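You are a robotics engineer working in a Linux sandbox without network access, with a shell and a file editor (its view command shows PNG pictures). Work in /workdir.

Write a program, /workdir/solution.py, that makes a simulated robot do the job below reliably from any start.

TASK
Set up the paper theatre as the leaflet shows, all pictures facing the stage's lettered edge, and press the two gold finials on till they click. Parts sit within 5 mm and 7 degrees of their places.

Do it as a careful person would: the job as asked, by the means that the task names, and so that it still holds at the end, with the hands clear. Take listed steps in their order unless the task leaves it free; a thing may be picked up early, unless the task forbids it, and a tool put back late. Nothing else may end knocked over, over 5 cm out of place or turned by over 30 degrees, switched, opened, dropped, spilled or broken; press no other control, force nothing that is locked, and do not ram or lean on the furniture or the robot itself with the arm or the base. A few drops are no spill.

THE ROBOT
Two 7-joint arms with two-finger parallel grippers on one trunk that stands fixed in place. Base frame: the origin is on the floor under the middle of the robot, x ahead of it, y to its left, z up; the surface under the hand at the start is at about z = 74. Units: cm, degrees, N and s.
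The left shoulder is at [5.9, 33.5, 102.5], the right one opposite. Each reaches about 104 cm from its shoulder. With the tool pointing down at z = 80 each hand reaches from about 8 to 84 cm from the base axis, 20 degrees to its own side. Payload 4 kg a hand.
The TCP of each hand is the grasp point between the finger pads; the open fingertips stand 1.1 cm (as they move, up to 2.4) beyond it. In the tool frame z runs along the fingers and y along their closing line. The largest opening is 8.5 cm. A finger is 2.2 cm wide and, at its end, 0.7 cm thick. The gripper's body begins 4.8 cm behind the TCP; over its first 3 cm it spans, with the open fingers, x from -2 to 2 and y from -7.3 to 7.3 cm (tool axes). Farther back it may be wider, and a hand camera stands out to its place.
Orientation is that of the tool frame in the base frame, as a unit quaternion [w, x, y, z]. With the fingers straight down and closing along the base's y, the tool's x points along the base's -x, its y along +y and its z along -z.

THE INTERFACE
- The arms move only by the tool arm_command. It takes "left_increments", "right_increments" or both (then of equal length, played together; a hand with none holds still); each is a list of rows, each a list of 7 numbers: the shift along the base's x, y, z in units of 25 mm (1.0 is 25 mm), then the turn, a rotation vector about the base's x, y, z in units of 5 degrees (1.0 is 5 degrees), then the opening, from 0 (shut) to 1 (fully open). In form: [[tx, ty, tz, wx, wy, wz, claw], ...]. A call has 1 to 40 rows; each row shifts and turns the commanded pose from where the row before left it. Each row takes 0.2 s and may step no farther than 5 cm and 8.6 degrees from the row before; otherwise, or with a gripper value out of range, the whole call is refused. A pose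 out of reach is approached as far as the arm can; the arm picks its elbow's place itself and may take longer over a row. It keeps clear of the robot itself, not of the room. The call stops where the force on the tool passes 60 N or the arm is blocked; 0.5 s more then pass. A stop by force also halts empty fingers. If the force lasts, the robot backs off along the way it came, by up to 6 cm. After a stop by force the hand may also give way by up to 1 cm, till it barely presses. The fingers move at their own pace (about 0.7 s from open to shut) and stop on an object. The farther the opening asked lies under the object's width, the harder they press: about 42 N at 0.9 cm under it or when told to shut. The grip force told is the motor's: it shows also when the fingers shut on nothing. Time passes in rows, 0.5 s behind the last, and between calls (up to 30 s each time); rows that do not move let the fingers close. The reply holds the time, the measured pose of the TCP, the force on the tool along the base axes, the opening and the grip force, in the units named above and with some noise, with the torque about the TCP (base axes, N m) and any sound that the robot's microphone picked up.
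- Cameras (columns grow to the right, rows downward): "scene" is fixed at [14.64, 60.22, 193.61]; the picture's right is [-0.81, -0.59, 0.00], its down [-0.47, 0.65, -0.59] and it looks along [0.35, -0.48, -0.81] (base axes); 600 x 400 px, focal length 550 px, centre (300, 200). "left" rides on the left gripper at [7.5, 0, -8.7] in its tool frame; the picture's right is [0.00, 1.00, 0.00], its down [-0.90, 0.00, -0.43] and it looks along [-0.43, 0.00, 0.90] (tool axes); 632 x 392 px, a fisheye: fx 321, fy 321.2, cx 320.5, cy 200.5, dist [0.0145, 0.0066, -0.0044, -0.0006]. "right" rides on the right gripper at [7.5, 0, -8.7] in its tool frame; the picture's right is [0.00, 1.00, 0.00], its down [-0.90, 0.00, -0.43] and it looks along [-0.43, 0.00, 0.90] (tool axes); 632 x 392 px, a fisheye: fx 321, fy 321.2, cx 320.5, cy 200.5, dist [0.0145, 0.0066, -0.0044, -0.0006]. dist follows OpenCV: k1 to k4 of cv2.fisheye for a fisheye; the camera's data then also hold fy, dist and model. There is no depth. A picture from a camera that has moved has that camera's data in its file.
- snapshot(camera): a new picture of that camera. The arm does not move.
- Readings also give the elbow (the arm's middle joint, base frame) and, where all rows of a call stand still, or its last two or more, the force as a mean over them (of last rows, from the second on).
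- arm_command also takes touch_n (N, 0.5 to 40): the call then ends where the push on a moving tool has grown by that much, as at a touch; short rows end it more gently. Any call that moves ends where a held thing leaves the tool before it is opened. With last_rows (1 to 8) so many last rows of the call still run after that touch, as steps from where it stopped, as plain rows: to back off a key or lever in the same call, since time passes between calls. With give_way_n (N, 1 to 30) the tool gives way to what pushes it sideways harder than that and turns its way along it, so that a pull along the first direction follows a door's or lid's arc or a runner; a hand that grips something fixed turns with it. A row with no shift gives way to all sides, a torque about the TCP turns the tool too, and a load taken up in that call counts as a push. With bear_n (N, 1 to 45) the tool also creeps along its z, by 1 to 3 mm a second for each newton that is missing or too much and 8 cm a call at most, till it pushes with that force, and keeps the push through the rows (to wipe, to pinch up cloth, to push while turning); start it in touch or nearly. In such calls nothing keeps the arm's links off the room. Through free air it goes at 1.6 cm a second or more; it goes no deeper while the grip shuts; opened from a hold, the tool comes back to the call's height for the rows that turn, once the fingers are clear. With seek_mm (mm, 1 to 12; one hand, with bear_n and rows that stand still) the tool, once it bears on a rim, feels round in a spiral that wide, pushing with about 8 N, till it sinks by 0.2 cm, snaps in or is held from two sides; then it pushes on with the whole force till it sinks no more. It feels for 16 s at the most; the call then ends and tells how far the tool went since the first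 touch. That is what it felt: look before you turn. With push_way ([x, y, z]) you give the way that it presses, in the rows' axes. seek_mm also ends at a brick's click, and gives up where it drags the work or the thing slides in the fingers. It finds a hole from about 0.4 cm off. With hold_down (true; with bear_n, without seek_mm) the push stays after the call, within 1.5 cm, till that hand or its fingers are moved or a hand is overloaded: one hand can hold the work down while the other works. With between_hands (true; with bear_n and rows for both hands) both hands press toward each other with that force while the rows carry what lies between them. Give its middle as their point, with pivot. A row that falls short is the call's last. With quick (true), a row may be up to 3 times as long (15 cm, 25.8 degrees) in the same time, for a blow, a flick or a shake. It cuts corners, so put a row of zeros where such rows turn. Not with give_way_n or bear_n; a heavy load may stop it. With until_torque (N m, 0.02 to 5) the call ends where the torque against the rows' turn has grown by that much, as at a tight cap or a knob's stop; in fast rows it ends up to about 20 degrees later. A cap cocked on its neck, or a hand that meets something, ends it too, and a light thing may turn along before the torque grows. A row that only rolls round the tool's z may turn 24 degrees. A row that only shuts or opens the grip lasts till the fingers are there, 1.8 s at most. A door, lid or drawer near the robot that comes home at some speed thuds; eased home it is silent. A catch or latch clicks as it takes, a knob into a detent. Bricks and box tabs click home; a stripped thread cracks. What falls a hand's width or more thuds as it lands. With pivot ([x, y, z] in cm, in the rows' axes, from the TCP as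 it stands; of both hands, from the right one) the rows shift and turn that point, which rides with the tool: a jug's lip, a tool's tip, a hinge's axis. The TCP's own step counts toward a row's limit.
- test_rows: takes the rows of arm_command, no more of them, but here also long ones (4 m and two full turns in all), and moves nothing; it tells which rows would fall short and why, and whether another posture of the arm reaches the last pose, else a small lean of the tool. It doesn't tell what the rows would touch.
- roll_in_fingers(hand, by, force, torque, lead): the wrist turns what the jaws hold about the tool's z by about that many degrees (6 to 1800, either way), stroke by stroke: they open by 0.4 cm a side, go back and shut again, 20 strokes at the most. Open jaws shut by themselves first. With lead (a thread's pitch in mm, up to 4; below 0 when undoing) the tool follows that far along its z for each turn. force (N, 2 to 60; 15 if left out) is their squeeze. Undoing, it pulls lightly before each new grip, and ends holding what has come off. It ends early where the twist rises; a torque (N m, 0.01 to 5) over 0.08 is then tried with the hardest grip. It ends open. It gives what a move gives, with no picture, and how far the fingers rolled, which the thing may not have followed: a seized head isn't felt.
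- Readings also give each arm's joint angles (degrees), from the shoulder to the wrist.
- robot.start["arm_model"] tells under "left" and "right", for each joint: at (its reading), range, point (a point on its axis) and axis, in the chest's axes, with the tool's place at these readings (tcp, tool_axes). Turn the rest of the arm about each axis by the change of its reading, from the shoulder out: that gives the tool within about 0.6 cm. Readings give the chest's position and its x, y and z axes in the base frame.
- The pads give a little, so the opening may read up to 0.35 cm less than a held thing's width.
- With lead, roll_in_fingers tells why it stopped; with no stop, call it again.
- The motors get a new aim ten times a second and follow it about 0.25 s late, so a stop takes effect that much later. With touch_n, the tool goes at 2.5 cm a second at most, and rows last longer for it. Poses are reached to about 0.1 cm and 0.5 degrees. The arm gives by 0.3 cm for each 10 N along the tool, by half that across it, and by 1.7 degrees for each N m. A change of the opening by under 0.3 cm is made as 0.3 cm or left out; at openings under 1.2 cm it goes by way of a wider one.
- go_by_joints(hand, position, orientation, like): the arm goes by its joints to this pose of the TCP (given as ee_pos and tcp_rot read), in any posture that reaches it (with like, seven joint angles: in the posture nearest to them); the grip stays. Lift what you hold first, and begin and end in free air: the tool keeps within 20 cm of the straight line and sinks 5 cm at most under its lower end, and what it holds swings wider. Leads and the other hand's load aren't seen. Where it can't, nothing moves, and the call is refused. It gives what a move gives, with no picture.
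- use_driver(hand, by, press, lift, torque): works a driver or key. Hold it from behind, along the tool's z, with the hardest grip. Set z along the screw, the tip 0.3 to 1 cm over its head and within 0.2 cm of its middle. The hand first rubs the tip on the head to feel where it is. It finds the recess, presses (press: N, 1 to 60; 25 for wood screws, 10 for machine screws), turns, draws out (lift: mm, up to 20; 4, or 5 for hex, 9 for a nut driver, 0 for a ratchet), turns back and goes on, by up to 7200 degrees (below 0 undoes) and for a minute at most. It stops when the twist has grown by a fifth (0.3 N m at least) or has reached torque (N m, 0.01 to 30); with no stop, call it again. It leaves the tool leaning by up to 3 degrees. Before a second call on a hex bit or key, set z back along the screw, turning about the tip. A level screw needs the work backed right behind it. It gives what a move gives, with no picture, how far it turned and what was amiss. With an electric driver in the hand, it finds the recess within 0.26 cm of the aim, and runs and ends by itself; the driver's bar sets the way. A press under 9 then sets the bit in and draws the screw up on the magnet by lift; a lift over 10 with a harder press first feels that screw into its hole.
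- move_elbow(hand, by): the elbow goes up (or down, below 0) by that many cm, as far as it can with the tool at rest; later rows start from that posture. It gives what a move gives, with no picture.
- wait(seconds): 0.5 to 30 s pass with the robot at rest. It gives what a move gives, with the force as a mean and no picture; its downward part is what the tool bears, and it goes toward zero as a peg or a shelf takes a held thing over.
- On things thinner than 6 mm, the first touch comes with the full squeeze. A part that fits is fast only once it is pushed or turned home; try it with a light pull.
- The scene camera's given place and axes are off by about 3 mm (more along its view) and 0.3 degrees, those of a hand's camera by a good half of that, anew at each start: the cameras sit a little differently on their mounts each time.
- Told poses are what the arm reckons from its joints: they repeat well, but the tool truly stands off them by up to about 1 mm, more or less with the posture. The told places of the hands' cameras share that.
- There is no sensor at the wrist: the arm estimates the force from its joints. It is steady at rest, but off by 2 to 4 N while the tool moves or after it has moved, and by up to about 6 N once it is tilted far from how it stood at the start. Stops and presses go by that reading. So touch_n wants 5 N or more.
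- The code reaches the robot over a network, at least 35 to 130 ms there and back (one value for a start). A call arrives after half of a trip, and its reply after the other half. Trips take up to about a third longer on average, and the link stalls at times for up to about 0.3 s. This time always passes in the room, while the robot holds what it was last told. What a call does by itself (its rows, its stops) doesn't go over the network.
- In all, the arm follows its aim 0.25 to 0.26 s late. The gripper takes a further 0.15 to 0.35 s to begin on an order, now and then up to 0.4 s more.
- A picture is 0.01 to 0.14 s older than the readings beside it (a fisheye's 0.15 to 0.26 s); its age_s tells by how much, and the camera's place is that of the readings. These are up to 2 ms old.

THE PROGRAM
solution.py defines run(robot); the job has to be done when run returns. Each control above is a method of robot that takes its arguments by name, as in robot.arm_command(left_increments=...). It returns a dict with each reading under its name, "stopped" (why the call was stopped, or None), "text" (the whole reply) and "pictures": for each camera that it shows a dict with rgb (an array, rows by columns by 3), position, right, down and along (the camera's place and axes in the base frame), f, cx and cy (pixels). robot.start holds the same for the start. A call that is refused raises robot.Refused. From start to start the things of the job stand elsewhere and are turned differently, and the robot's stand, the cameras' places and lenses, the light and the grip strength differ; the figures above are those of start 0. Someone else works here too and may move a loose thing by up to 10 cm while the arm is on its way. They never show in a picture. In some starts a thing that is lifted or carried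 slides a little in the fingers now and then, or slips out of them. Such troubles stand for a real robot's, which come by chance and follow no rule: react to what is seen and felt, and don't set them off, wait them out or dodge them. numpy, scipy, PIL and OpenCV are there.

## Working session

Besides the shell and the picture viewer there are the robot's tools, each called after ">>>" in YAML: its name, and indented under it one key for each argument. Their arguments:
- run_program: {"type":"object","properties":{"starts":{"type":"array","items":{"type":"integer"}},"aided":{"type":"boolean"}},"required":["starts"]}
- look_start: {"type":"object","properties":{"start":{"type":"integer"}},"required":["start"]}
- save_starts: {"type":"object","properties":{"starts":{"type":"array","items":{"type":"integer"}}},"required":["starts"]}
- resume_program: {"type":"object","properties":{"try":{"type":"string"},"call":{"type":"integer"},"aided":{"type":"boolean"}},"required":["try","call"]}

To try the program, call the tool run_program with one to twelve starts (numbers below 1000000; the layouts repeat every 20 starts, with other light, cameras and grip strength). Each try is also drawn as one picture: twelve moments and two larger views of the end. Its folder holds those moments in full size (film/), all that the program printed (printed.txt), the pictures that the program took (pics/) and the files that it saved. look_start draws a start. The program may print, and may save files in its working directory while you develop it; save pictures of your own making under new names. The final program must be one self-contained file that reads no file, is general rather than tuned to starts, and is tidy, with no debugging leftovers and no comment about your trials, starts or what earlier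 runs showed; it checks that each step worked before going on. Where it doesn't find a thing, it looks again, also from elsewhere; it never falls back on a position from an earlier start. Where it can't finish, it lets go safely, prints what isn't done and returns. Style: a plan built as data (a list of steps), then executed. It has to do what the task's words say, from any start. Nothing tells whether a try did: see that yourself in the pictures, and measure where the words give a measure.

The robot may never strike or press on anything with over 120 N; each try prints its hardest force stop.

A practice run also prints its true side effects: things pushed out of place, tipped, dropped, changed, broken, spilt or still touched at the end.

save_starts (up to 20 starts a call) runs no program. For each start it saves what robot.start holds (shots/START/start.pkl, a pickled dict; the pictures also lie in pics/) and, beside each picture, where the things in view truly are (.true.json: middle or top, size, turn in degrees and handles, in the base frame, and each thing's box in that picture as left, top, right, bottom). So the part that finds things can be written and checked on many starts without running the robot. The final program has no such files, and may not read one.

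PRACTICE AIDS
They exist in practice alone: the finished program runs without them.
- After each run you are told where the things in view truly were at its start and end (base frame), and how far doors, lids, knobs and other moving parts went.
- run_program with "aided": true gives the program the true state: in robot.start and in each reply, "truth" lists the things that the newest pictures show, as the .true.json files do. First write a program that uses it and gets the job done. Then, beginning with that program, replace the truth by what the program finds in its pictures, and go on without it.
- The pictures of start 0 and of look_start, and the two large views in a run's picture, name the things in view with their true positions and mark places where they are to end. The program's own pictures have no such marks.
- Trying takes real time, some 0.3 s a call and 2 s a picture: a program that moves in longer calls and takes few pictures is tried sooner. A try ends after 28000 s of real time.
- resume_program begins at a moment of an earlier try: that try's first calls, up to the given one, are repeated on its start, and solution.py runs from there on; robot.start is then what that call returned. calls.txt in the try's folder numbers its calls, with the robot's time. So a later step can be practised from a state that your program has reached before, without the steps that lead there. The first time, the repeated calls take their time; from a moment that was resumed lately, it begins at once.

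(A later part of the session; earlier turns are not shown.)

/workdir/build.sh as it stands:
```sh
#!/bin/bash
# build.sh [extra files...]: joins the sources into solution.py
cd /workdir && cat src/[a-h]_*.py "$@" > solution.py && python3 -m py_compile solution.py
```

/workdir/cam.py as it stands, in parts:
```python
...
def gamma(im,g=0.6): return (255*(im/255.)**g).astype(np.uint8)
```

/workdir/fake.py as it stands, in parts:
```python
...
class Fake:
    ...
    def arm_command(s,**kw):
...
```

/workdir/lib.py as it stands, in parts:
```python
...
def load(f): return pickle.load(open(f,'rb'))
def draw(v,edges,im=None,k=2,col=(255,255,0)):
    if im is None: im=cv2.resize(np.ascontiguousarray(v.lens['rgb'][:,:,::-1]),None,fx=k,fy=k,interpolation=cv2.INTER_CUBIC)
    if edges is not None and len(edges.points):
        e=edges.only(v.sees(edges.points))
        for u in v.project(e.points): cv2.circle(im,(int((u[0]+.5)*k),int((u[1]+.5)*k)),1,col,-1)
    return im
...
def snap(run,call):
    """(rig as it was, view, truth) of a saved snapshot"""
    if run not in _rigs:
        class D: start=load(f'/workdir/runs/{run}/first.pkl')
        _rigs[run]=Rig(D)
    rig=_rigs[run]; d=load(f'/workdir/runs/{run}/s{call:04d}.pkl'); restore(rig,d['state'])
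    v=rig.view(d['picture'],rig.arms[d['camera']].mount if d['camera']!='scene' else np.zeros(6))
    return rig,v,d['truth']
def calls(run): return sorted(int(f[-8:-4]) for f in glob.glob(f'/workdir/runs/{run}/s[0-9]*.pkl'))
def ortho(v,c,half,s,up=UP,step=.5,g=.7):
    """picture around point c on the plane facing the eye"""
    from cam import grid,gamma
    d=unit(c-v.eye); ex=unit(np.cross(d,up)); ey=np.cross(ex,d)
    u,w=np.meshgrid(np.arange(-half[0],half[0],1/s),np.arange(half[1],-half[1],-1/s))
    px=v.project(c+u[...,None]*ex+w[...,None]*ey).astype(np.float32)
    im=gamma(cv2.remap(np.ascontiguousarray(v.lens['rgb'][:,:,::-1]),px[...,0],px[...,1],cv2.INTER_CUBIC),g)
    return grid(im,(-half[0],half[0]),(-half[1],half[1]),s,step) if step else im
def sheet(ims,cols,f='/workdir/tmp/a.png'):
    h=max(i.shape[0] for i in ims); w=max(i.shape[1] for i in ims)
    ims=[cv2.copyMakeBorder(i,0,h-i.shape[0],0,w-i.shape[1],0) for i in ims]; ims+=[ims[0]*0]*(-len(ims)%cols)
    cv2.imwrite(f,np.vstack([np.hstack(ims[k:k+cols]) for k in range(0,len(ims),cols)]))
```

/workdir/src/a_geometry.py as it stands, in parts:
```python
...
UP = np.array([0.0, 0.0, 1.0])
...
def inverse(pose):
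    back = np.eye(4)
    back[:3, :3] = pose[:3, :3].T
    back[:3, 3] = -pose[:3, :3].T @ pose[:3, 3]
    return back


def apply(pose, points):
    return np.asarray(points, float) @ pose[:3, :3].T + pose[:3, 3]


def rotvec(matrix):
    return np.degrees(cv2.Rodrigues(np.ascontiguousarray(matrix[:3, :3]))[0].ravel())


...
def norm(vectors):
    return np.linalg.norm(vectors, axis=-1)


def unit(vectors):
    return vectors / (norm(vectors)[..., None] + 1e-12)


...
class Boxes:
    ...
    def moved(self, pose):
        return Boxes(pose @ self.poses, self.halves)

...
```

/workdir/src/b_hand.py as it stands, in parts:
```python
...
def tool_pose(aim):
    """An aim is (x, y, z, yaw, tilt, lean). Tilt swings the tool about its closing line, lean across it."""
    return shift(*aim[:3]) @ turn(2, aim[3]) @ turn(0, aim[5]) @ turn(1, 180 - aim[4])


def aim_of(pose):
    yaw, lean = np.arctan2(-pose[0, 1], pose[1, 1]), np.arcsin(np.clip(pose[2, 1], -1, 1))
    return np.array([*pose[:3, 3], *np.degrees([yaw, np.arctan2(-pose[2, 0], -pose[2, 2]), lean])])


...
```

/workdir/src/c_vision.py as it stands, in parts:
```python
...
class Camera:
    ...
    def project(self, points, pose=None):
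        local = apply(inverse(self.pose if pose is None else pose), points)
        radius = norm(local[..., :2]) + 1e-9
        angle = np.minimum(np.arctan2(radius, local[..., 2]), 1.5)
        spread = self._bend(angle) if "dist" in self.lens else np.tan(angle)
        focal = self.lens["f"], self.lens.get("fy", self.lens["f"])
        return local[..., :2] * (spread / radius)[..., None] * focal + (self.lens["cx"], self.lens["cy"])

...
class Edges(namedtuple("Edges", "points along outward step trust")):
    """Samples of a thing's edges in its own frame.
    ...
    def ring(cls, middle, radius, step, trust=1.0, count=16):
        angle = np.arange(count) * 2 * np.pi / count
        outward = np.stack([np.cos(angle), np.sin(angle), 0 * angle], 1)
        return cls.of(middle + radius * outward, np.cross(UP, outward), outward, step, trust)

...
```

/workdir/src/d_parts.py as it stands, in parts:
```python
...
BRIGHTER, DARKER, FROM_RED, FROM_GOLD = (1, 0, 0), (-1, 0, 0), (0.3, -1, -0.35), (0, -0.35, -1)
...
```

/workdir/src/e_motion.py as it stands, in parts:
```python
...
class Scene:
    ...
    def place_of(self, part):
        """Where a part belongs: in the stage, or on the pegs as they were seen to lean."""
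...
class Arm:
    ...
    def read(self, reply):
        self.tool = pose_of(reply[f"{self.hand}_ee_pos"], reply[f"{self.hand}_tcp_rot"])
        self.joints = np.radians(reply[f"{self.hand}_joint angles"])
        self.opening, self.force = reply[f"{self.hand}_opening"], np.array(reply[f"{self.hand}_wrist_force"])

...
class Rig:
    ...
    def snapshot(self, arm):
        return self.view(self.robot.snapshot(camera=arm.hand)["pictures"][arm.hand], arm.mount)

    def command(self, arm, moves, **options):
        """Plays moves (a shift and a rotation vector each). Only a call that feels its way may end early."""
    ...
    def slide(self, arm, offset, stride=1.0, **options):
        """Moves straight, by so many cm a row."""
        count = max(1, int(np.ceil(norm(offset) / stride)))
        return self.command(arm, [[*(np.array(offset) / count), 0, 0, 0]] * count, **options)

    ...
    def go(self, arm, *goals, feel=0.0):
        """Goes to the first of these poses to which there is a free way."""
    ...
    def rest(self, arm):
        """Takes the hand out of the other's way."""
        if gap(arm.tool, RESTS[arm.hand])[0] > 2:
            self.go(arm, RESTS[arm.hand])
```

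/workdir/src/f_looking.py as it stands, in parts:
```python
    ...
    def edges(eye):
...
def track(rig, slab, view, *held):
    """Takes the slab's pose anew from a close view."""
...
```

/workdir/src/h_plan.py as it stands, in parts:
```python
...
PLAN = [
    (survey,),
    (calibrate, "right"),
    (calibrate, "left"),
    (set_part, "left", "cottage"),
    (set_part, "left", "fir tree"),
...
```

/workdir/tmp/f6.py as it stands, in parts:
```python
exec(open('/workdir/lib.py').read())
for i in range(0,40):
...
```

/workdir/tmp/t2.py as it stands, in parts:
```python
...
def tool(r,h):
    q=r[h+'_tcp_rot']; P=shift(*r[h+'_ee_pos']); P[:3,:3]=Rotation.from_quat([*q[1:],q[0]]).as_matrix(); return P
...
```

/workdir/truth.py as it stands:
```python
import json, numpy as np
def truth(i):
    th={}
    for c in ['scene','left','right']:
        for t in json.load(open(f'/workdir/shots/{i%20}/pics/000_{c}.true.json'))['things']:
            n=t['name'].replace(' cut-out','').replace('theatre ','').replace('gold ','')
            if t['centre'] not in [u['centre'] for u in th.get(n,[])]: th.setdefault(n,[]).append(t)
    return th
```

View /workdir/runs/009_start11/film.png

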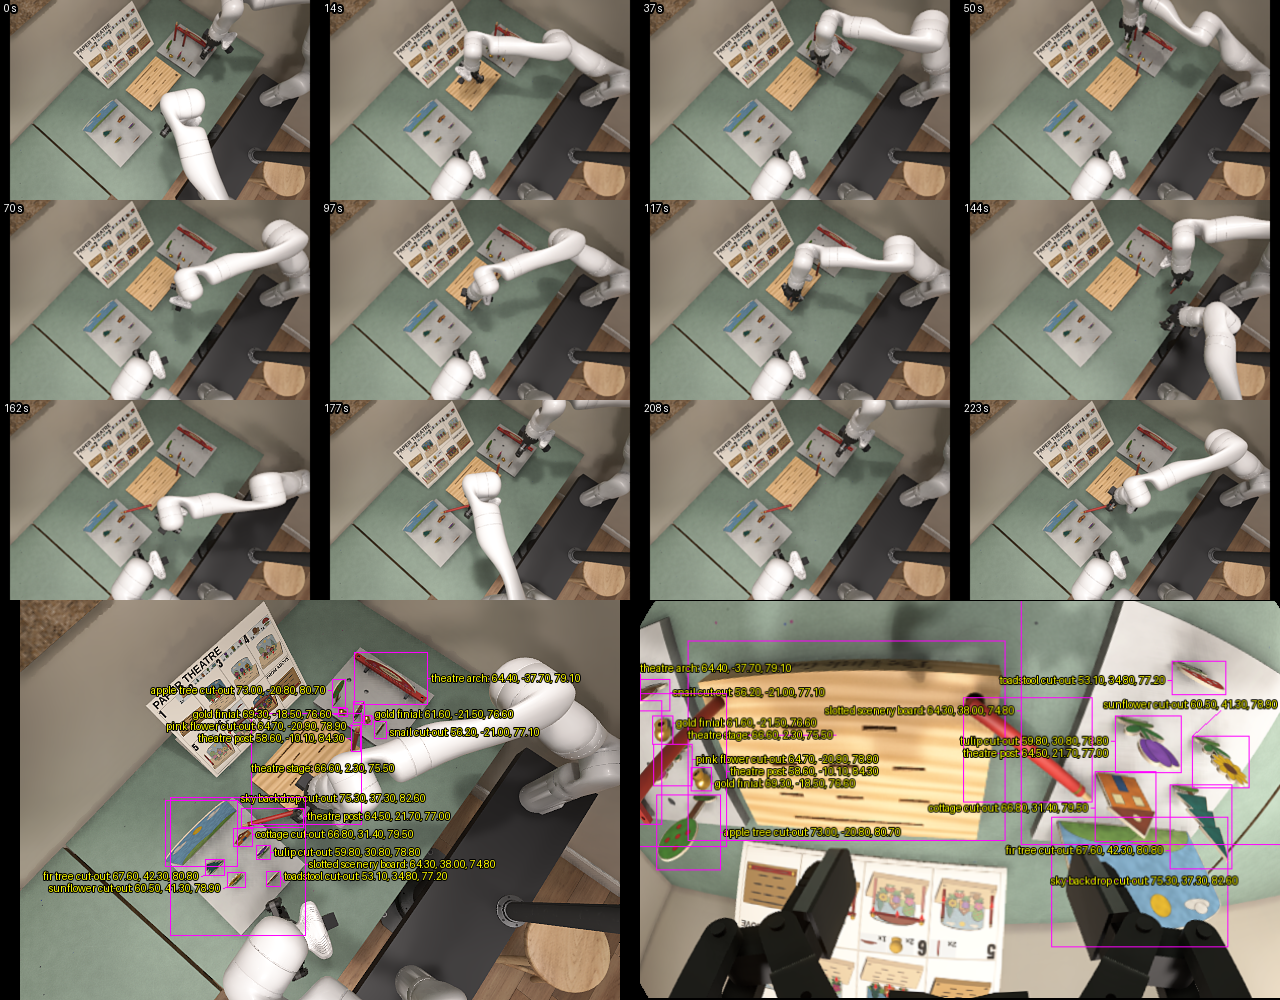

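```bash
cd /workdir && cat > tmp/p1.py <<'EOF'
exec(open('/workdir/lib.py').read())
run='009_start11'
ims=[]
for c in calls(run):
    rig,v,T=snap(run,c); a=rig.arms['right']
    if a.load is None or 'post' not in a.load.name: continue
    p=a.tool@a.carried
    print(c,a.load.name,'mid',apply(p,(0,0,9.5)),'axis',p[:3,2],[(t['centre'],t['yaw'],t['tilt'],t.get('size')) for t in T if 'post' in t['name']], [k for k in T[0]] if c==37 else '')
    ims.append(draw(v,a.load.edges(apply(inverse(p),v.eye)).moved(p),k=1))
sheet(ims,2)
EOF
python3 tmp/p1.py; grep -n "stage" runs/009_start11/log.txt | head -3 | cut -c1-200
```

```text
23 first post mid [58.5  -9.98 87.55] axis [ 0. -0.  1.] [([74.8, -29.8, 83.9], -89.0, 0, [1.4, 1.4, 19.0]), ([58.4, -10.1, 87.5], -91.0, 0, [1.4, 1.4, 19.0])] 
37 second post mid [58.84 15.16 87.52] axis [ 0. -0.  1.] [([58.8, 15.1, 87.5], -92.0, 0, [1.4, 1.4, 19.0]), ([58.6, -10.1, 84.3], -92.0, 0, [1.4, 1.4, 19.0])] ['name', 'centre', 'size', 'yaw', 'tilt', 'foot_top_z']
45 second post mid [ 35.78 -10.24  94.42] axis [-0. -0.  1.] [([36.0, -10.2, 94.5], 59.0, 3, [1.4, 1.4, 19.0]), ([58.6, -10.1, 84.3], -92.0, 0, [1.4, 1.4, 19.0])] 
48 second post mid [58.71 14.77 86.81] axis [-0.01  0.    1.  ] [([58.7, 14.4, 88.0], -32.0, 1, [1.4, 1.4, 19.0]), ([58.6, -10.1, 84.3], -92.0, 0, [1.4, 1.4, 19.0])] 
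56 second post mid [ 35.41 -10.26  93.12] axis [-0.01  0.    1.  ] [([35.8, -10.3, 94.5], 58.0, 0, [1.4, 1.4, 19.0]), ([58.6, -10.1, 84.3], -92.0, 0, [1.4, 1.4, 19.0])] 
59 second post mid [58.73 14.75 86.88] axis [0.01 0.01 1.  ] [([58.7, 14.6, 90.0], -33.0, 0, [1.4, 1.4, 19.0]), ([58.6, -10.1, 84.3], -92.0, 0, [1.4, 1.4, 19.0])] 
```

View /workdir/tmp/a.png

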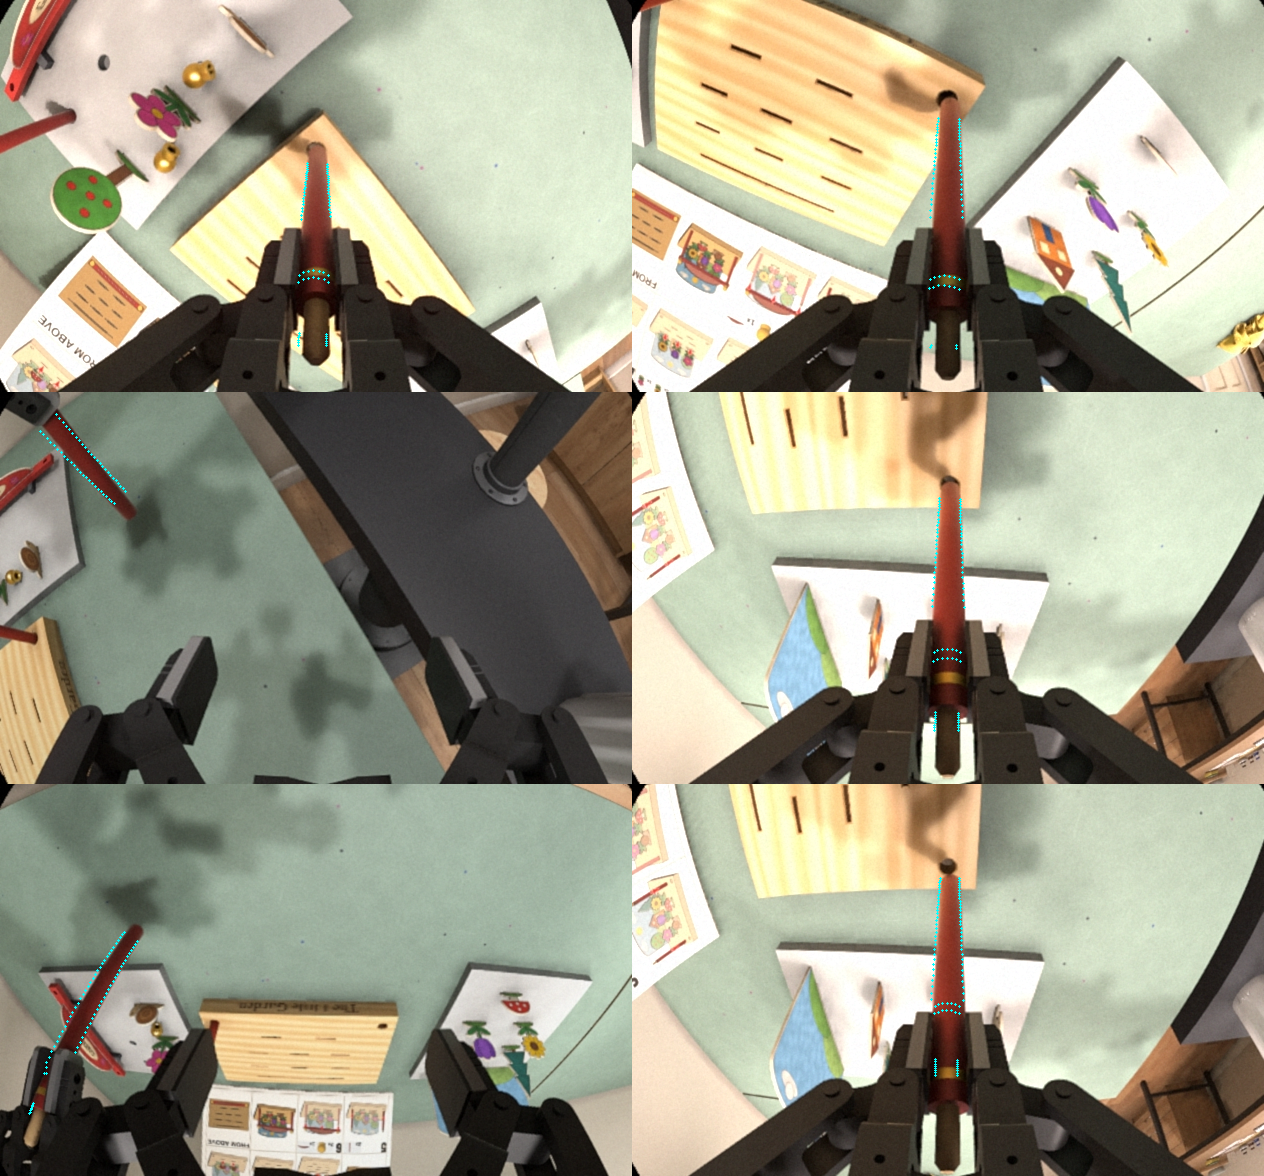

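```bash
cd /workdir && sed -n 35,42p runs/009_start11/calls.txt | cut -c1-400; cat > tmp/p2.py <<'EOF'
exec(open('/workdir/lib.py').read())
rig,v,T=snap('009_start11',37); a=rig.arms['right']; sc=rig.scene; part=a.load
old=sc.place_of(part); track(rig,sc.stage,v,part.boxes.moved(a.tool@a.carried))
print('old',old[:3,3],'new',sc.place_of(part)[:3,3],'foot',(a.tool@a.carried)[:3,3],'foot sent',(a.sent@a.carried)[:3,3], aim_of(a.tool),aim_of(a.sent))
h=sc.place_of(part)[:3,3]*(1,1,0)+(0,0,77)
im=ortho(v,h,(2.5,2.5),120,step=0); 
d=unit(h-v.eye); ex=unit(np.cross(d,UP)); ey=np.cross(ex,d)
def mark(im,pts,col):
    for p in pts:
        r=p-v.eye; q=v.eye+r*((h-v.eye)@d)/(r@d)-h
        cv2.circle(im,(int((q@ex+2.5)*120),int((2.5-q@ey)*120)),2,col,-1)
mark(im,Edges.ring(h,.75,BRIGHTER,count=32).points,(255,255,0))
mark(im,apply(a.tool@a.carried,Edges.ring(0*UP,.7,BRIGHTER,count=32).points),(0,255,0))
ims=[im]
rig,v,T=snap('009_start11',56); a=rig.arms['right']
ims.append(ortho(v,np.array([35.8,-10.3,85.5]),(2.5,2.5),120))
rig,v,T=snap('009_start11',59); a=rig.arms['right']
ims.append(ortho(v,np.array([58.7,14.6,80.5]),(2.5,2.5),120))
ims.append(ortho(v,np.array([58.7,14.6,97.5]),(2.5,2.5),120))
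sheet(ims,2)
EOF
python3 tmp/p2.py
```

```text
35 70.1 s arm_command
36 75.2 s arm_command
37 75.3 s snapshot
38 76.2 s arm_command
39 77.9 s arm_command
40 80.1 s arm_command
41 96.8 s arm_command
42 98.0 s arm_command
old [58.87 15.01 75.  ] new [58.84 15.01 75.  ] foot [58.81 15.18 78.02] foot sent [58.87 15.01 78.  ] [58.76 15.1  93.53 28.51 14.75  0.17] [58.78 14.96 93.51 28.84 14.85  0.  ]
```

View /workdir/tmp/a.png

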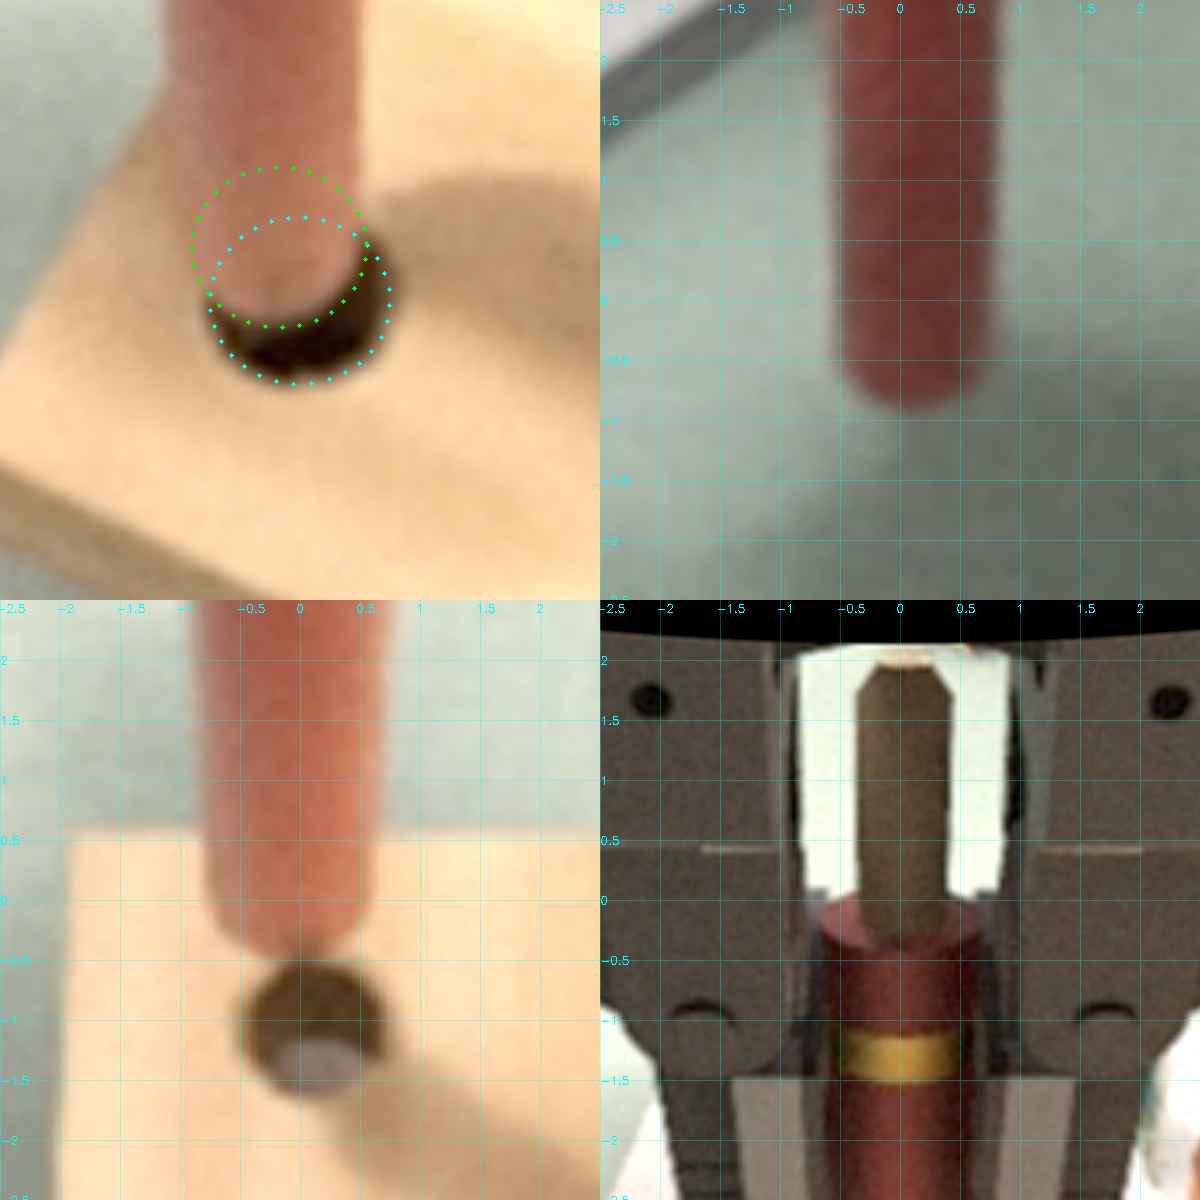

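```bash
cd /workdir && cat > tmp/x1.py <<'EOF'

def probe(rig):
    arm = rig.arms['right']
    def rep(tag):
        e = arm.tool[:3, 3] - arm.sent[:3, 3]
        print(f"{tag:14s}", 'err', e, 'rot', rotvec(arm.tool @ inverse(arm.sent)), 'tool', arm.tool[:3, 3], np.degrees(arm.joints).round(1))
    rig.rest(rig.arms['left'])
    for aim in ((58.8, 15, 102, 28, 15, 0), (66, -12, 102, -20, 60, 0)):
        rig.go(arm, tool_pose(aim)); rep('go')
        for d in ((0, 2, 0), (0, -2, 0), (0, -2, 0), (0, 2, 0), (2, 0, 0), (-2, 0, 0), (-2, 0, 0), (2, 0, 0), (0, 0, 2), (0, 0, -2)):
            rig.slide(arm, d); rep(str(d))
        for k in range(6):
            rig.slide(arm, (0, 0.05, 0)); rep('y+.05')
        for k in range(7):
            rig.command(arm, [(0, -0.05, 0.4, 0, 0, 0), (0, 0, -0.4, 0, 0, 0)]); rep('y-.05 wiggle')
        for k in range(6):
            rig.command(arm, [(0.05, 0, 0.4, 0, 0, 0), (0, 0, -0.4, 0, 0, 0)]); rep('x+.05 wiggle')
        for k in range(4):
            rig.command(arm, [(0.05, 0.55, 0.4, 0, 0, 0), (0, -.5, -0.4, 0, 0, 0)]); rep('xy+.05 oblique')
        for k in range(4):
            rig.slide(arm, (0, 0, -0.6), 0.3, touch_n=8); rep('down touch')
PLAN[:] = [PLAN[0], (probe,)]
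EOF
./build.sh src/z_debug.py tmp/x1.py
```

```text
(no output)
```

>>> run_program:
  starts: [11]

```text
start 11: the program ran to its end; ended at 82 s after 82 calls; force stops 0; side effects: none; picture: runs/010_start11/film.png
truly, at the start (base frame, cm): theatre stage middle [66.6, 2.3, 75.5], turned -91.0 degrees; sky backdrop cut-out middle [75.3, 37.3, 82.6], turned -94.0 degrees; apple tree cut-out middle [73.1, -20.8, 80.7], turned -89.0 degrees; cottage cut-out middle [66.9, 31.3, 79.5], turned -94.0 degrees; fir tree cut-out middle [67.6, 42.3, 80.8], turned -94.0 degrees; pink flower cut-out middle [64.7, -20.9, 78.9], turned -89.0 degrees; sunflower cut-out middle [60.5, 41.3, 78.9], turned -94.0 degrees; tulip cut-out middle [59.8, 30.8, 78.8], turned -94.0 degrees; toadstool cut-out middle [53.1, 34.8, 77.2], turned -94.0 degrees; snail cut-out middle [56.2, -21.0, 77.1], turned -89.0 degrees; theatre post middle [74.8, -29.8, 83.9], turned -89.0 degrees; theatre post middle [67.8, -29.9, 83.9], turned -89.0 degrees; theatre arch middle [64.4, -37.7, 79.1], turned -179.0 degrees; gold finial middle [69.3, -18.6, 76.6], turned 75.0 degrees; gold finial middle [61.6, -21.5, 76.6], turned 42.0 degrees; arch parts board middle [64.3, -29.4, 75.4], turned -89.0 degrees
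truly, at the end (base frame, cm): theatre stage middle [66.6, 2.3, 75.5], turned -91.0 degrees; sky backdrop cut-out middle [75.3, 37.3, 82.6], turned -94.0 degrees; apple tree cut-out middle [73.1, -20.8, 80.7], turned -89.0 degrees; cottage cut-out middle [66.9, 31.3, 79.5], turned -94.0 degrees; fir tree cut-out middle [67.6, 42.3, 80.8], turned -94.0 degrees; pink flower cut-out middle [64.7, -20.9, 78.9], turned -89.0 degrees; sunflower cut-out middle [60.5, 41.3, 78.9], turned -94.0 degrees; tulip cut-out middle [59.8, 30.8, 78.8], turned -94.0 degrees; toadstool cut-out middle [53.1, 34.8, 77.2], turned -94.0 degrees; snail cut-out middle [56.2, -21.0, 77.1], turned -89.0 degrees; theatre post middle [74.8, -29.8, 83.9], turned -89.0 degrees; theatre post middle [67.8, -29.9, 83.9], turned -89.0 degrees; theatre arch middle [64.4, -37.7, 79.1], turned -179.0 degrees; gold finial middle [69.3, -18.6, 76.6], turned 75.0 degrees; gold finial middle [61.6, -21.5, 76.6], turned 42.0 degrees; arch parts board middle [64.3, -29.4, 75.4], turned -89.0 degrees
ool [ 66.03 -11.76 102.05] [43.  32.1  3.2 98.5 80.7 48.1 60.6]
y-.05 wiggle   err [ 0.09 -0.02 -0.03] rot [ 0.15  0.18 -0.01] tool [ 66.09 -11.87 101.97] [42.9 32.1  3.2 98.6 80.9 48.  60.5]
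y-.05 wiggle   err [ 0.05 -0.03  0.03] rot [ 0.2   0.11 -0.12] tool [ 66.05 -11.93 102.03] [42.9 32.   3.2 98.8 80.9 48.  60.4]
y-.05 wiggle   err [ 0.1  -0.03  0.05] rot [ 0.15  0.18 -0.01] tool [ 66.1  -11.98 102.05] [42.8 32.   3.2 98.7 80.9 47.9 60.6]
y-.05 wiggle   err [0.04 0.02 0.05] rot [ 0.15  0.18 -0.01] tool [ 66.04 -11.98 102.05] [42.8 31.9  3.2 98.8 81.  47.9 60.5]
y-.05 wiggle   err [0.04 0.06 0.03] rot [0.09 0.19 0.09] tool [ 66.04 -11.99 102.03] [42.8 31.9  3.2 98.8 81.  47.9 60.5]
x+.05 wiggle   err [ 0.06 -0.05  0.  ] rot [ 0.15  0.18 -0.01] tool [ 66.11 -12.1  102.  ] [42.7 32.   3.2 98.9 81.1 47.8 60.4]
x+.05 wiggle   err [ 0.04 -0.01 -0.01] rot [0.25 0.16 0.05] tool [ 66.14 -12.06 101.99] [42.7 32.   3.2 98.8 81.1 47.8 60.4]
x+.05 wiggle   err [ 0.08 -0.05  0.02] rot [ 0.15  0.18 -0.01] tool [ 66.23 -12.1  102.02] [42.6 32.1  3.2 98.7 81.  47.8 60.6]
x+.05 wiggle   err [ 0.07 -0.04  0.04] rot [ 0.15  0.18 -0.01] tool [ 66.27 -12.09 102.04] [42.5 32.1  3.2 98.6 81.  47.8 60.6]
x+.05 wiggle   err [ 0.02 -0.03 -0.01] rot [ 0.15  0.18 -0.01] tool [ 66.27 -12.08 101.99] [42.6 32.1  3.2 98.6 81.1 47.8 60.6]
x+.05 wiggle   err [ 0.07 -0.03  0.  ] rot [ 0.15  0.18 -0.01] tool [ 66.37 -12.08 102.  ] [42.4 32.2  3.2 98.4 81.1 47.7 60.7]
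xy+.05 oblique err [ 0.06  0.   -0.01] rot [ 0.17  0.28 -0.02] tool [ 66.41 -12.   101.99] [42.5 32.3  3.1 98.3 80.9 47.8 60.8]
xy+.05 oblique err [ 0.06 -0.03  0.03] rot [ 0.15  0.18 -0.01] tool [ 66.46 -11.98 102.03] [42.4 32.3  3.1 98.2 80.9 47.8 60.9]
xy+.05 oblique err [ 0.06 -0.02 -0.01] rot [ 0.15  0.18 -0.01] tool [ 66.51 -11.92 101.99] [42.4 32.4  3.1 98.  80.8 47.8 61. ]
xy+.05 oblique err [ 0.   -0.02 -0.03] rot [ 0.15  0.18 -0.01] tool [ 66.5  -11.87 101.97] [42.5 32.4  3.  98.  80.8 47.9 61. ]
down touch     err [ 0.   -0.01  0.  ] rot [ 0.15  0.18 -0.01] tool [ 66.5  -11.86 101.4 ] [42.6 33.   3.2 98.4 81.6 47.6 59.8]
down touch     err [ 0.02 -0.04 -0.02] rot [ 0.15  0.18 -0.01] tool [ 66.52 -11.89 100.78] [42.7 33.5  3.4 98.7 82.3 47.4 58.5]
down touch     err [ 0.02 -0.02  0.05] rot [0.09 0.19 0.09] tool [ 66.52 -11.87 100.25] [42.8 34.   3.6 99.1 83.  47.2 57.4]
down touch     err [ 0.01 -0.    0.02] rot [0.09 0.19 0.09] tool [ 66.51 -11.85  99.62] [42.9 34.6  3.7 99.4 83.8 47.  56.2]
[ 82    82] END cpu 4
```

```bash
cd /workdir && cut -c1-150 runs/010_start11/printed.txt | head -56
```

```text
go             err [-0.05  0.02 -0.03] rot [-0.1  -0.17 -0.37] tool [ 58.75  15.02 101.97] [ 32.5  55.7 -48.2  34.4  46.2  85.9 150.3]
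(0, 2, 0)      err [-0.07  0.    0.  ] rot [-0.18 -0.09  0.1 ] tool [ 58.73  17.   102.  ] [ 36.4  58.3 -47.1  27.   46.7  88.7 152.6]
(0, -2, 0)     err [ 0.03 -0.01  0.01] rot [-0.04 -0.18  0.14] tool [ 58.83  14.99 102.01] [ 32.4  55.5 -47.9  34.5  45.8  85.7 150.9]
(0, -2, 0)     err [-0.04 -0.01 -0.01] rot [-0.04 -0.18  0.14] tool [ 58.76  12.99 101.99] [ 28.3  53.7 -50.9  40.6  46.8  83.8 149.4]
(0, 2, 0)      err [ 0.    0.01 -0.06] rot [-0.18 -0.09  0.1 ] tool [ 58.8   15.01 101.94] [ 32.2  56.  -49.7  34.2  47.4  86.2 150.6]
(2, 0, 0)      err [-0.04  0.04 -0.03] rot [-0.08 -0.08  0.25] tool [ 60.76  15.04 101.97] [ 33.8  58.7 -48.9  26.6  47.8  88.9 154.9]
(-2, 0, 0)     err [ 0.07 -0.02 -0.01] rot [-0.15 -0.2   0.1 ] tool [ 58.87  14.98 101.99] [ 32.1  55.8 -49.3  34.4  47.1  86.  150.6]
(-2, 0, 0)     err [-0.02 -0.02  0.03] rot [-0.12 -0.32  0.12] tool [ 56.78  14.98 102.03] [ 31.1  53.3 -49.6  40.8  46.4  83.8 147. ]
(2, 0, 0)      err [ 0.01 -0.01 -0.06] rot [-0.1   0.05  0.12] tool [ 58.81  14.99 101.94] [ 32.3  55.9 -49.   34.2  46.6  86.1 150.9]
(0, 0, 2)      err [-0.07 -0.03 -0.03] rot [-0.07 -0.06  0.12] tool [ 58.73  14.97 103.97] [ 33.8  55.6 -48.6  29.8  46.5  89.3 152.7]
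(0, 0, -2)     err [-0.02 -0.02 -0.03] rot [-0.15 -0.2   0.1 ] tool [ 58.78  14.98 101.97] [ 32.3  55.7 -48.5  34.5  46.3  85.9 150.7]
y+.05          err [ 0.03 -0.01 -0.01] rot [-0.18 -0.09  0.1 ] tool [ 58.83  15.04 101.99] [ 32.5  55.8 -48.5  34.   46.3  86.1 151. ]
y+.05          err [-0.03  0.02  0.  ] rot [-0.15 -0.2   0.1 ] tool [ 58.77  15.12 102.  ] [ 32.5  55.8 -48.5  34.   46.4  86.  150.9]
y+.05          err [-0.04 -0.02 -0.01] rot [-0.15 -0.2   0.1 ] tool [ 58.76  15.13 101.99] [ 32.6  55.8 -48.5  34.   46.4  86.1 150.9]
y+.05          err [ 0.06 -0.02 -0.01] rot [-0.18 -0.09  0.1 ] tool [ 58.86  15.18 101.99] [ 32.7  56.  -48.4  33.5  46.4  86.3 151.1]
y+.05          err [-0.03  0.02 -0.03] rot [-0.15 -0.2   0.1 ] tool [ 58.77  15.27 101.97] [ 32.9  56.  -48.4  33.5  46.4  86.2 151. ]
y+.05          err [-0.02 -0.04 -0.03] rot [-0.15 -0.2   0.1 ] tool [ 58.78  15.26 101.97] [ 32.8  56.  -48.4  33.5  46.4  86.2 151. ]
y-.05 wiggle   err [-0.01 -0.   -0.05] rot [-0.15 -0.2   0.1 ] tool [ 58.79  15.25 101.95] [ 32.8  56.  -48.3  33.6  46.4  86.2 151. ]
y-.05 wiggle   err [ 0.03  0.01 -0.01] rot [-0.15 -0.2   0.1 ] tool [ 58.83  15.21 101.99] [ 32.8  56.  -48.3  33.6  46.3  86.2 151.1]
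y-.05 wiggle   err [-0.01 -0.01 -0.02] rot [-0.15 -0.2   0.1 ] tool [ 58.79  15.14 101.98] [ 32.6  55.8 -48.2  33.9  46.2  86.1 150.9]
y-.05 wiggle   err [ 0.04 -0.02  0.  ] rot [-0.15 -0.2   0.1 ] tool [ 58.84  15.08 102.  ] [ 32.6  55.8 -48.2  33.9  46.1  86.  151. ]
y-.05 wiggle   err [0.03 0.03 0.  ] rot [-0.15 -0.2   0.1 ] tool [ 58.83  15.08 102.  ] [ 32.5  55.8 -48.1  34.   46.1  86.  151. ]
y-.05 wiggle   err [-0.06  0.01  0.03] rot [-0.15 -0.2   0.1 ] tool [ 58.74  15.01 102.03] [ 32.4  55.6 -48.1  34.3  46.   85.9 150.9]
y-.05 wiggle   err [-0.04  0.02  0.01] rot [-0.15 -0.2   0.1 ] tool [ 58.76  14.97 102.01] [ 32.4  55.6 -48.1  34.4  45.9  85.8 150.9]
x+.05 wiggle   err [ 0.01 -0.03 -0.02] rot [-0.15 -0.2   0.1 ] tool [ 58.86  14.92 101.98] [ 32.3  55.6 -48.   34.5  45.9  85.7 150.9]
x+.05 wiggle   err [ 0.06 -0.04 -0.02] rot [-0.18 -0.09  0.1 ] tool [ 58.96  14.91 101.98] [ 32.4  55.7 -48.   34.1  45.8  85.9 151.2]
x+.05 wiggle   err [-0.02 -0.02  0.  ] rot [-0.15 -0.2   0.1 ] tool [ 58.93  14.93 102.  ] [ 32.4  55.7 -47.9  34.1  45.8  85.9 151.2]
x+.05 wiggle   err [ 0.02 -0.04 -0.03] rot [-0.15 -0.2   0.1 ] tool [ 59.02  14.91 101.97] [ 32.4  55.8 -47.8  33.9  45.8  85.9 151.3]
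x+.05 wiggle   err [-0.01 -0.07  0.  ] rot [-0.15 -0.2   0.1 ] tool [ 59.04  14.88 102.  ] [ 32.4  55.8 -47.8  33.9  45.7  85.9 151.4]
x+.05 wiggle   err [ 0.05 -0.03  0.03] rot [-0.18 -0.09  0.1 ] tool [ 59.15  14.92 102.03] [ 32.6  55.9 -47.7  33.3  45.7  86.2 151.7]
xy+.05 oblique err [-0.02 -0.03  0.  ] rot [-0.05 -0.19  0.25] tool [ 59.13  14.97 102.  ] [ 32.6  55.9 -47.6  33.5  45.6  86.  151.6]
xy+.05 oblique err [-0.01  0.04  0.04] rot [-0.05 -0.19  0.25] tool [ 59.19  15.09 102.04] [ 32.9  56.1 -47.5  32.7  45.6  86.3 151.9]
xy+.05 oblique err [-0.07 -0.    0.03] rot [-0.16 -0.21  0.24] tool [ 59.18  15.1  102.03] [ 32.9  56.1 -47.4  32.8  45.5  86.2 151.9]
xy+.05 oblique err [-0.08  0.04  0.03] rot [-0.15 -0.2   0.1 ] tool [ 59.22  15.19 102.03] [ 33.1  56.2 -47.2  32.3  45.5  86.4 152. ]
down touch     err [-0.02 -0.05 -0.08] rot [-0.18 -0.09  0.1 ] tool [ 59.28  15.1  101.32] [ 32.2  56.8 -49.9  33.7  47.9  85.9 150.9]
down touch     err [-0.04 -0.02 -0.04] rot [-0.18 -0.09  0.1 ] tool [ 59.26  15.13 100.76] [ 31.8  56.9 -49.8  34.9  47.8  85.  150.4]
down touch     err [-0.03 -0.   -0.02] rot [-0.15 -0.2   0.1 ] tool [ 59.27  15.15 100.18] [ 31.5  57.  -49.7  36.   47.8  84.1 149.9]
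down touch     err [-0.01 -0.07 -0.07] rot [-0.18 -0.09  0.1 ] tool [59.29 15.08 99.53] [ 31.   57.1 -49.7  37.3  47.8  83.1 149.4]
go             err [0.02 0.01 0.02] rot [0.25 0.16 0.05] tool [ 66.02 -11.99 102.02] [43.2 31.9  3.7 98.9 80.8 47.7 60.4]
(0, 2, 0)      err [0.03 0.03 0.04] rot [0.25 0.16 0.05] tool [ 66.03  -9.97 102.04] [44.4 33.4  2.9 96.  78.8 49.7 62. ]
(0, -2, 0)     err [ 0.06  0.01 -0.03] rot [0.25 0.16 0.05] tool [ 66.06 -11.99 101.97] [43.1 32.   3.6 98.9 80.9 47.7 60.4]
(0, -2, 0)     err [-0.01 -0.03  0.03] rot [0.25 0.16 0.05] tool [ 65.99 -14.03 102.03] [ 41.7  30.5   4.4 101.6  83.1  45.8  58.9]
(0, 2, 0)      err [ 0.02 -0.05  0.03] rot [ 0.15  0.18 -0.01] tool [ 66.02 -12.05 102.03] [43.  31.9  3.5 98.9 80.9 47.8 60.4]
(2, 0, 0)      err [0.08 0.04 0.03] rot [0.27 0.26 0.04] tool [ 68.08 -11.96 102.03] [41.4 33.6  3.6 95.6 80.2 46.7 62.9]
(-2, 0, 0)     err [-0.01  0.    0.01] rot [0.25 0.16 0.05] tool [ 65.99 -12.   102.01] [43.  31.9  3.5 99.  81.1 47.7 60.3]
(-2, 0, 0)     err [-0.01 -0.02 -0.03] rot [0.09 0.19 0.09] tool [ 63.99 -12.02 101.97] [ 44.5  30.4   3.2 102.   81.6  48.9  58.1]
(2, 0, 0)      err [ 0.06 -0.03 -0.02] rot [ 0.17  0.28 -0.02] tool [ 66.06 -12.03 101.98] [42.9 32.   3.3 98.8 80.9 47.9 60.5]
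(0, 0, 2)      err [-0.01  0.02  0.06] rot [0.25 0.16 0.05] tool [ 65.99 -11.98 104.06] [42.5 30.2  2.6 97.5 78.5 48.7 64.5]
(0, 0, -2)     err [ 0.02 -0.04 -0.01] rot [ 0.15  0.18 -0.01] tool [ 66.02 -12.04 101.99] [42.9 32.   3.3 98.9 81.1 47.9 60.3]
y+.05          err [ 0.02 -0.09  0.04] rot [0.25 0.16 0.05] tool [ 66.02 -12.04 102.04] [42.8 31.9  3.3 98.9 81.  47.8 60.4]
y+.05          err [0.04 0.05 0.04] rot [ 0.15  0.18 -0.01] tool [ 66.04 -11.85 102.04] [42.9 32.   3.2 98.7 80.8 48.  60.6]
y+.05          err [ 0.05 -0.03  0.04] rot [ 0.15  0.18 -0.01] tool [ 66.05 -11.88 102.04] [42.9 32.   3.2 98.7 80.8 48.  60.6]
y+.05          err [-0.01  0.03  0.05] rot [0.25 0.16 0.05] tool [ 65.99 -11.77 102.05] [43.  32.   3.2 98.7 80.8 48.1 60.5]
y+.05          err [0.06 0.02 0.05] rot [ 0.15  0.18 -0.01] tool [ 66.06 -11.73 102.05] [43.  32.1  3.2 98.4 80.7 48.1 60.7]
y+.05          err [ 0.06 -0.04  0.05] rot [ 0.15  0.18 -0.01] tool [ 66.06 -11.74 102.05] [43.  32.1  3.2 98.5 80.7 48.1 60.7]
y-.05 wiggle   err [0.06 0.01 0.04] rot [ 0.15  0.18 -0.01] tool [ 66.06 -11.74 102.04] [43.  32.2  3.2 98.4 80.7 48.1 60.7]
```

```bash
cd /workdir && cat > tmp/p3.py <<'EOF'
exec(open('/workdir/lib.py').read())
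from cam import gamma
ims=[]
for run in ('009_start6','009_start16','009_start8'):
  for c in calls(run):
    rig,v,T=snap(run,c); a=rig.arms['right']
    if a.load is None or 'finial' not in a.load.name or v.lens is None: continue
    if norm(v.eye-a.tool[:3,3])>14: continue
    p=a.tool@a.carried
    u=v.project(p[:3,3]).astype(int)
    im=v.lens['rgb'][max(u[1]-110,0):u[1]+50,u[0]-60:u[0]+60,::-1]
    im=gamma(cv2.resize(np.ascontiguousarray(im),None,fx=2,fy=2,interpolation=cv2.INTER_CUBIC),.7)
    cv2.putText(im,f'{run[-2:]} {c}',(2,14),0,.5,(255,255,0))
    ims.append(im)
print(len(ims)); sheet(ims[:30],8)
EOF
python3 tmp/p3.py
```

```text
35
```

View /workdir/tmp/a.png

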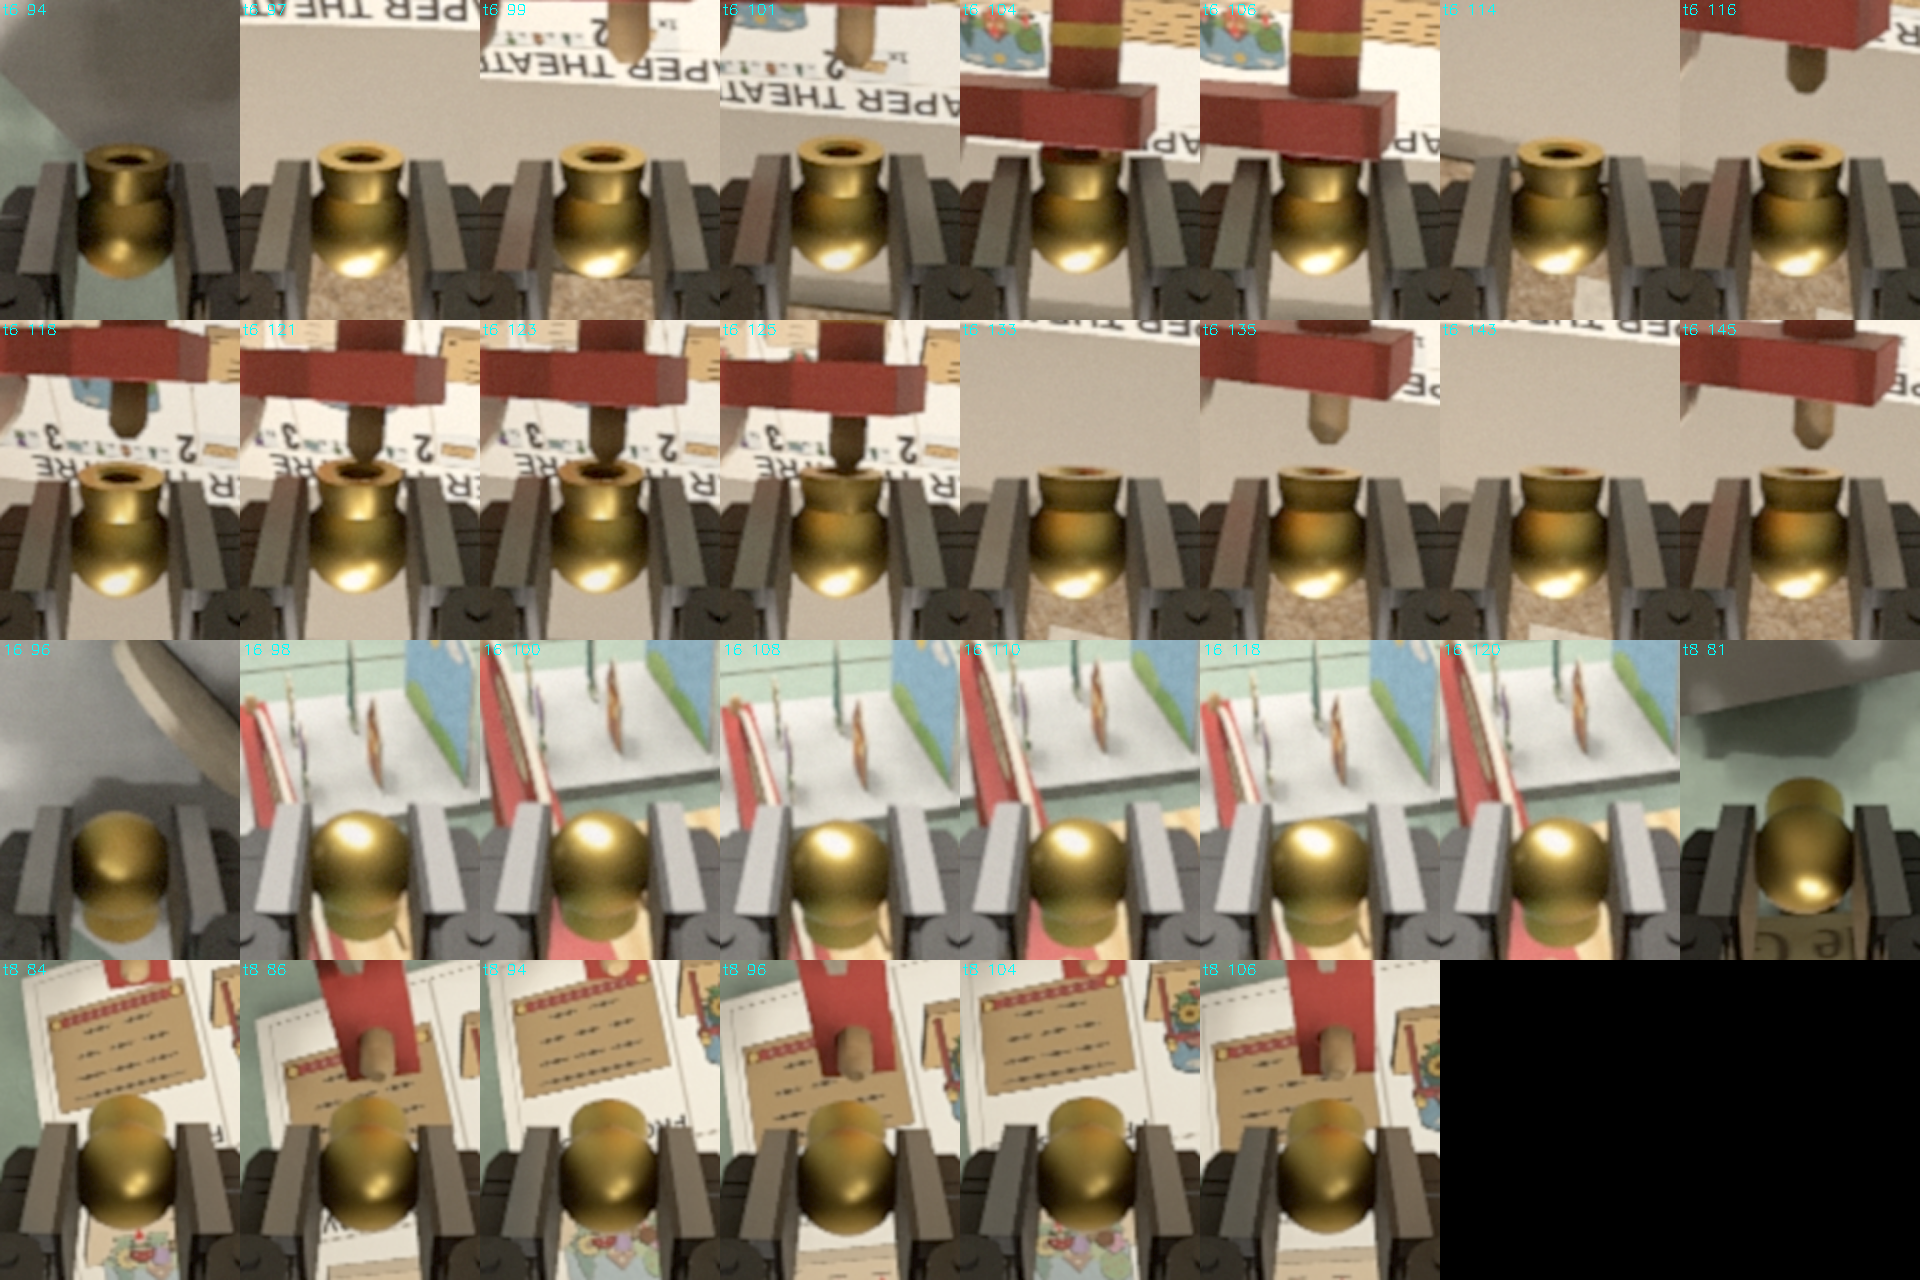

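```bash
cd /workdir && cat > tmp/x2.py <<'EOF'

def run(robot):
    z = lambda r: (r['right_ee_pos'], r['right_wrist_force'], r['right_opening'], {k: v for k, v in r.items() if not k.startswith(('left', 'right', 'chest')) and k not in ('text', 'pictures', 'truth')})
    for force in (12, 15, 18, 21, 24, 28):
        r = robot.arm_command(right_increments=[[0, 0, 0, 0, 0, 0, 0]] * 8, bear_n=force, push_way=[0, 0, -1])
        print(force, z(r))
        if 'click' in r['text'][:1500]: print(r['text'].split('truth')[0][-500:])
        s = robot.snapshot(camera='right')
        print([(t['centre'], t['tilt']) for t in s['truth'] if 'finial' in t['name']])
    r = robot.arm_command(right_increments=[[0, 0, 0.04, 0, 0, 0, 0]] * 12, touch_n=30)
    print('pull', z(r))
    r = robot.arm_command(right_increments=[[0, 0, 0, 0, 0, 0, 0.4]] * 1)
    s = robot.snapshot(camera='right')
    print([(t['centre'], t['tilt']) for t in s['truth'] if 'finial' in t['name']])
EOF
./build.sh tmp/x2.py
```

```text
(no output)
```

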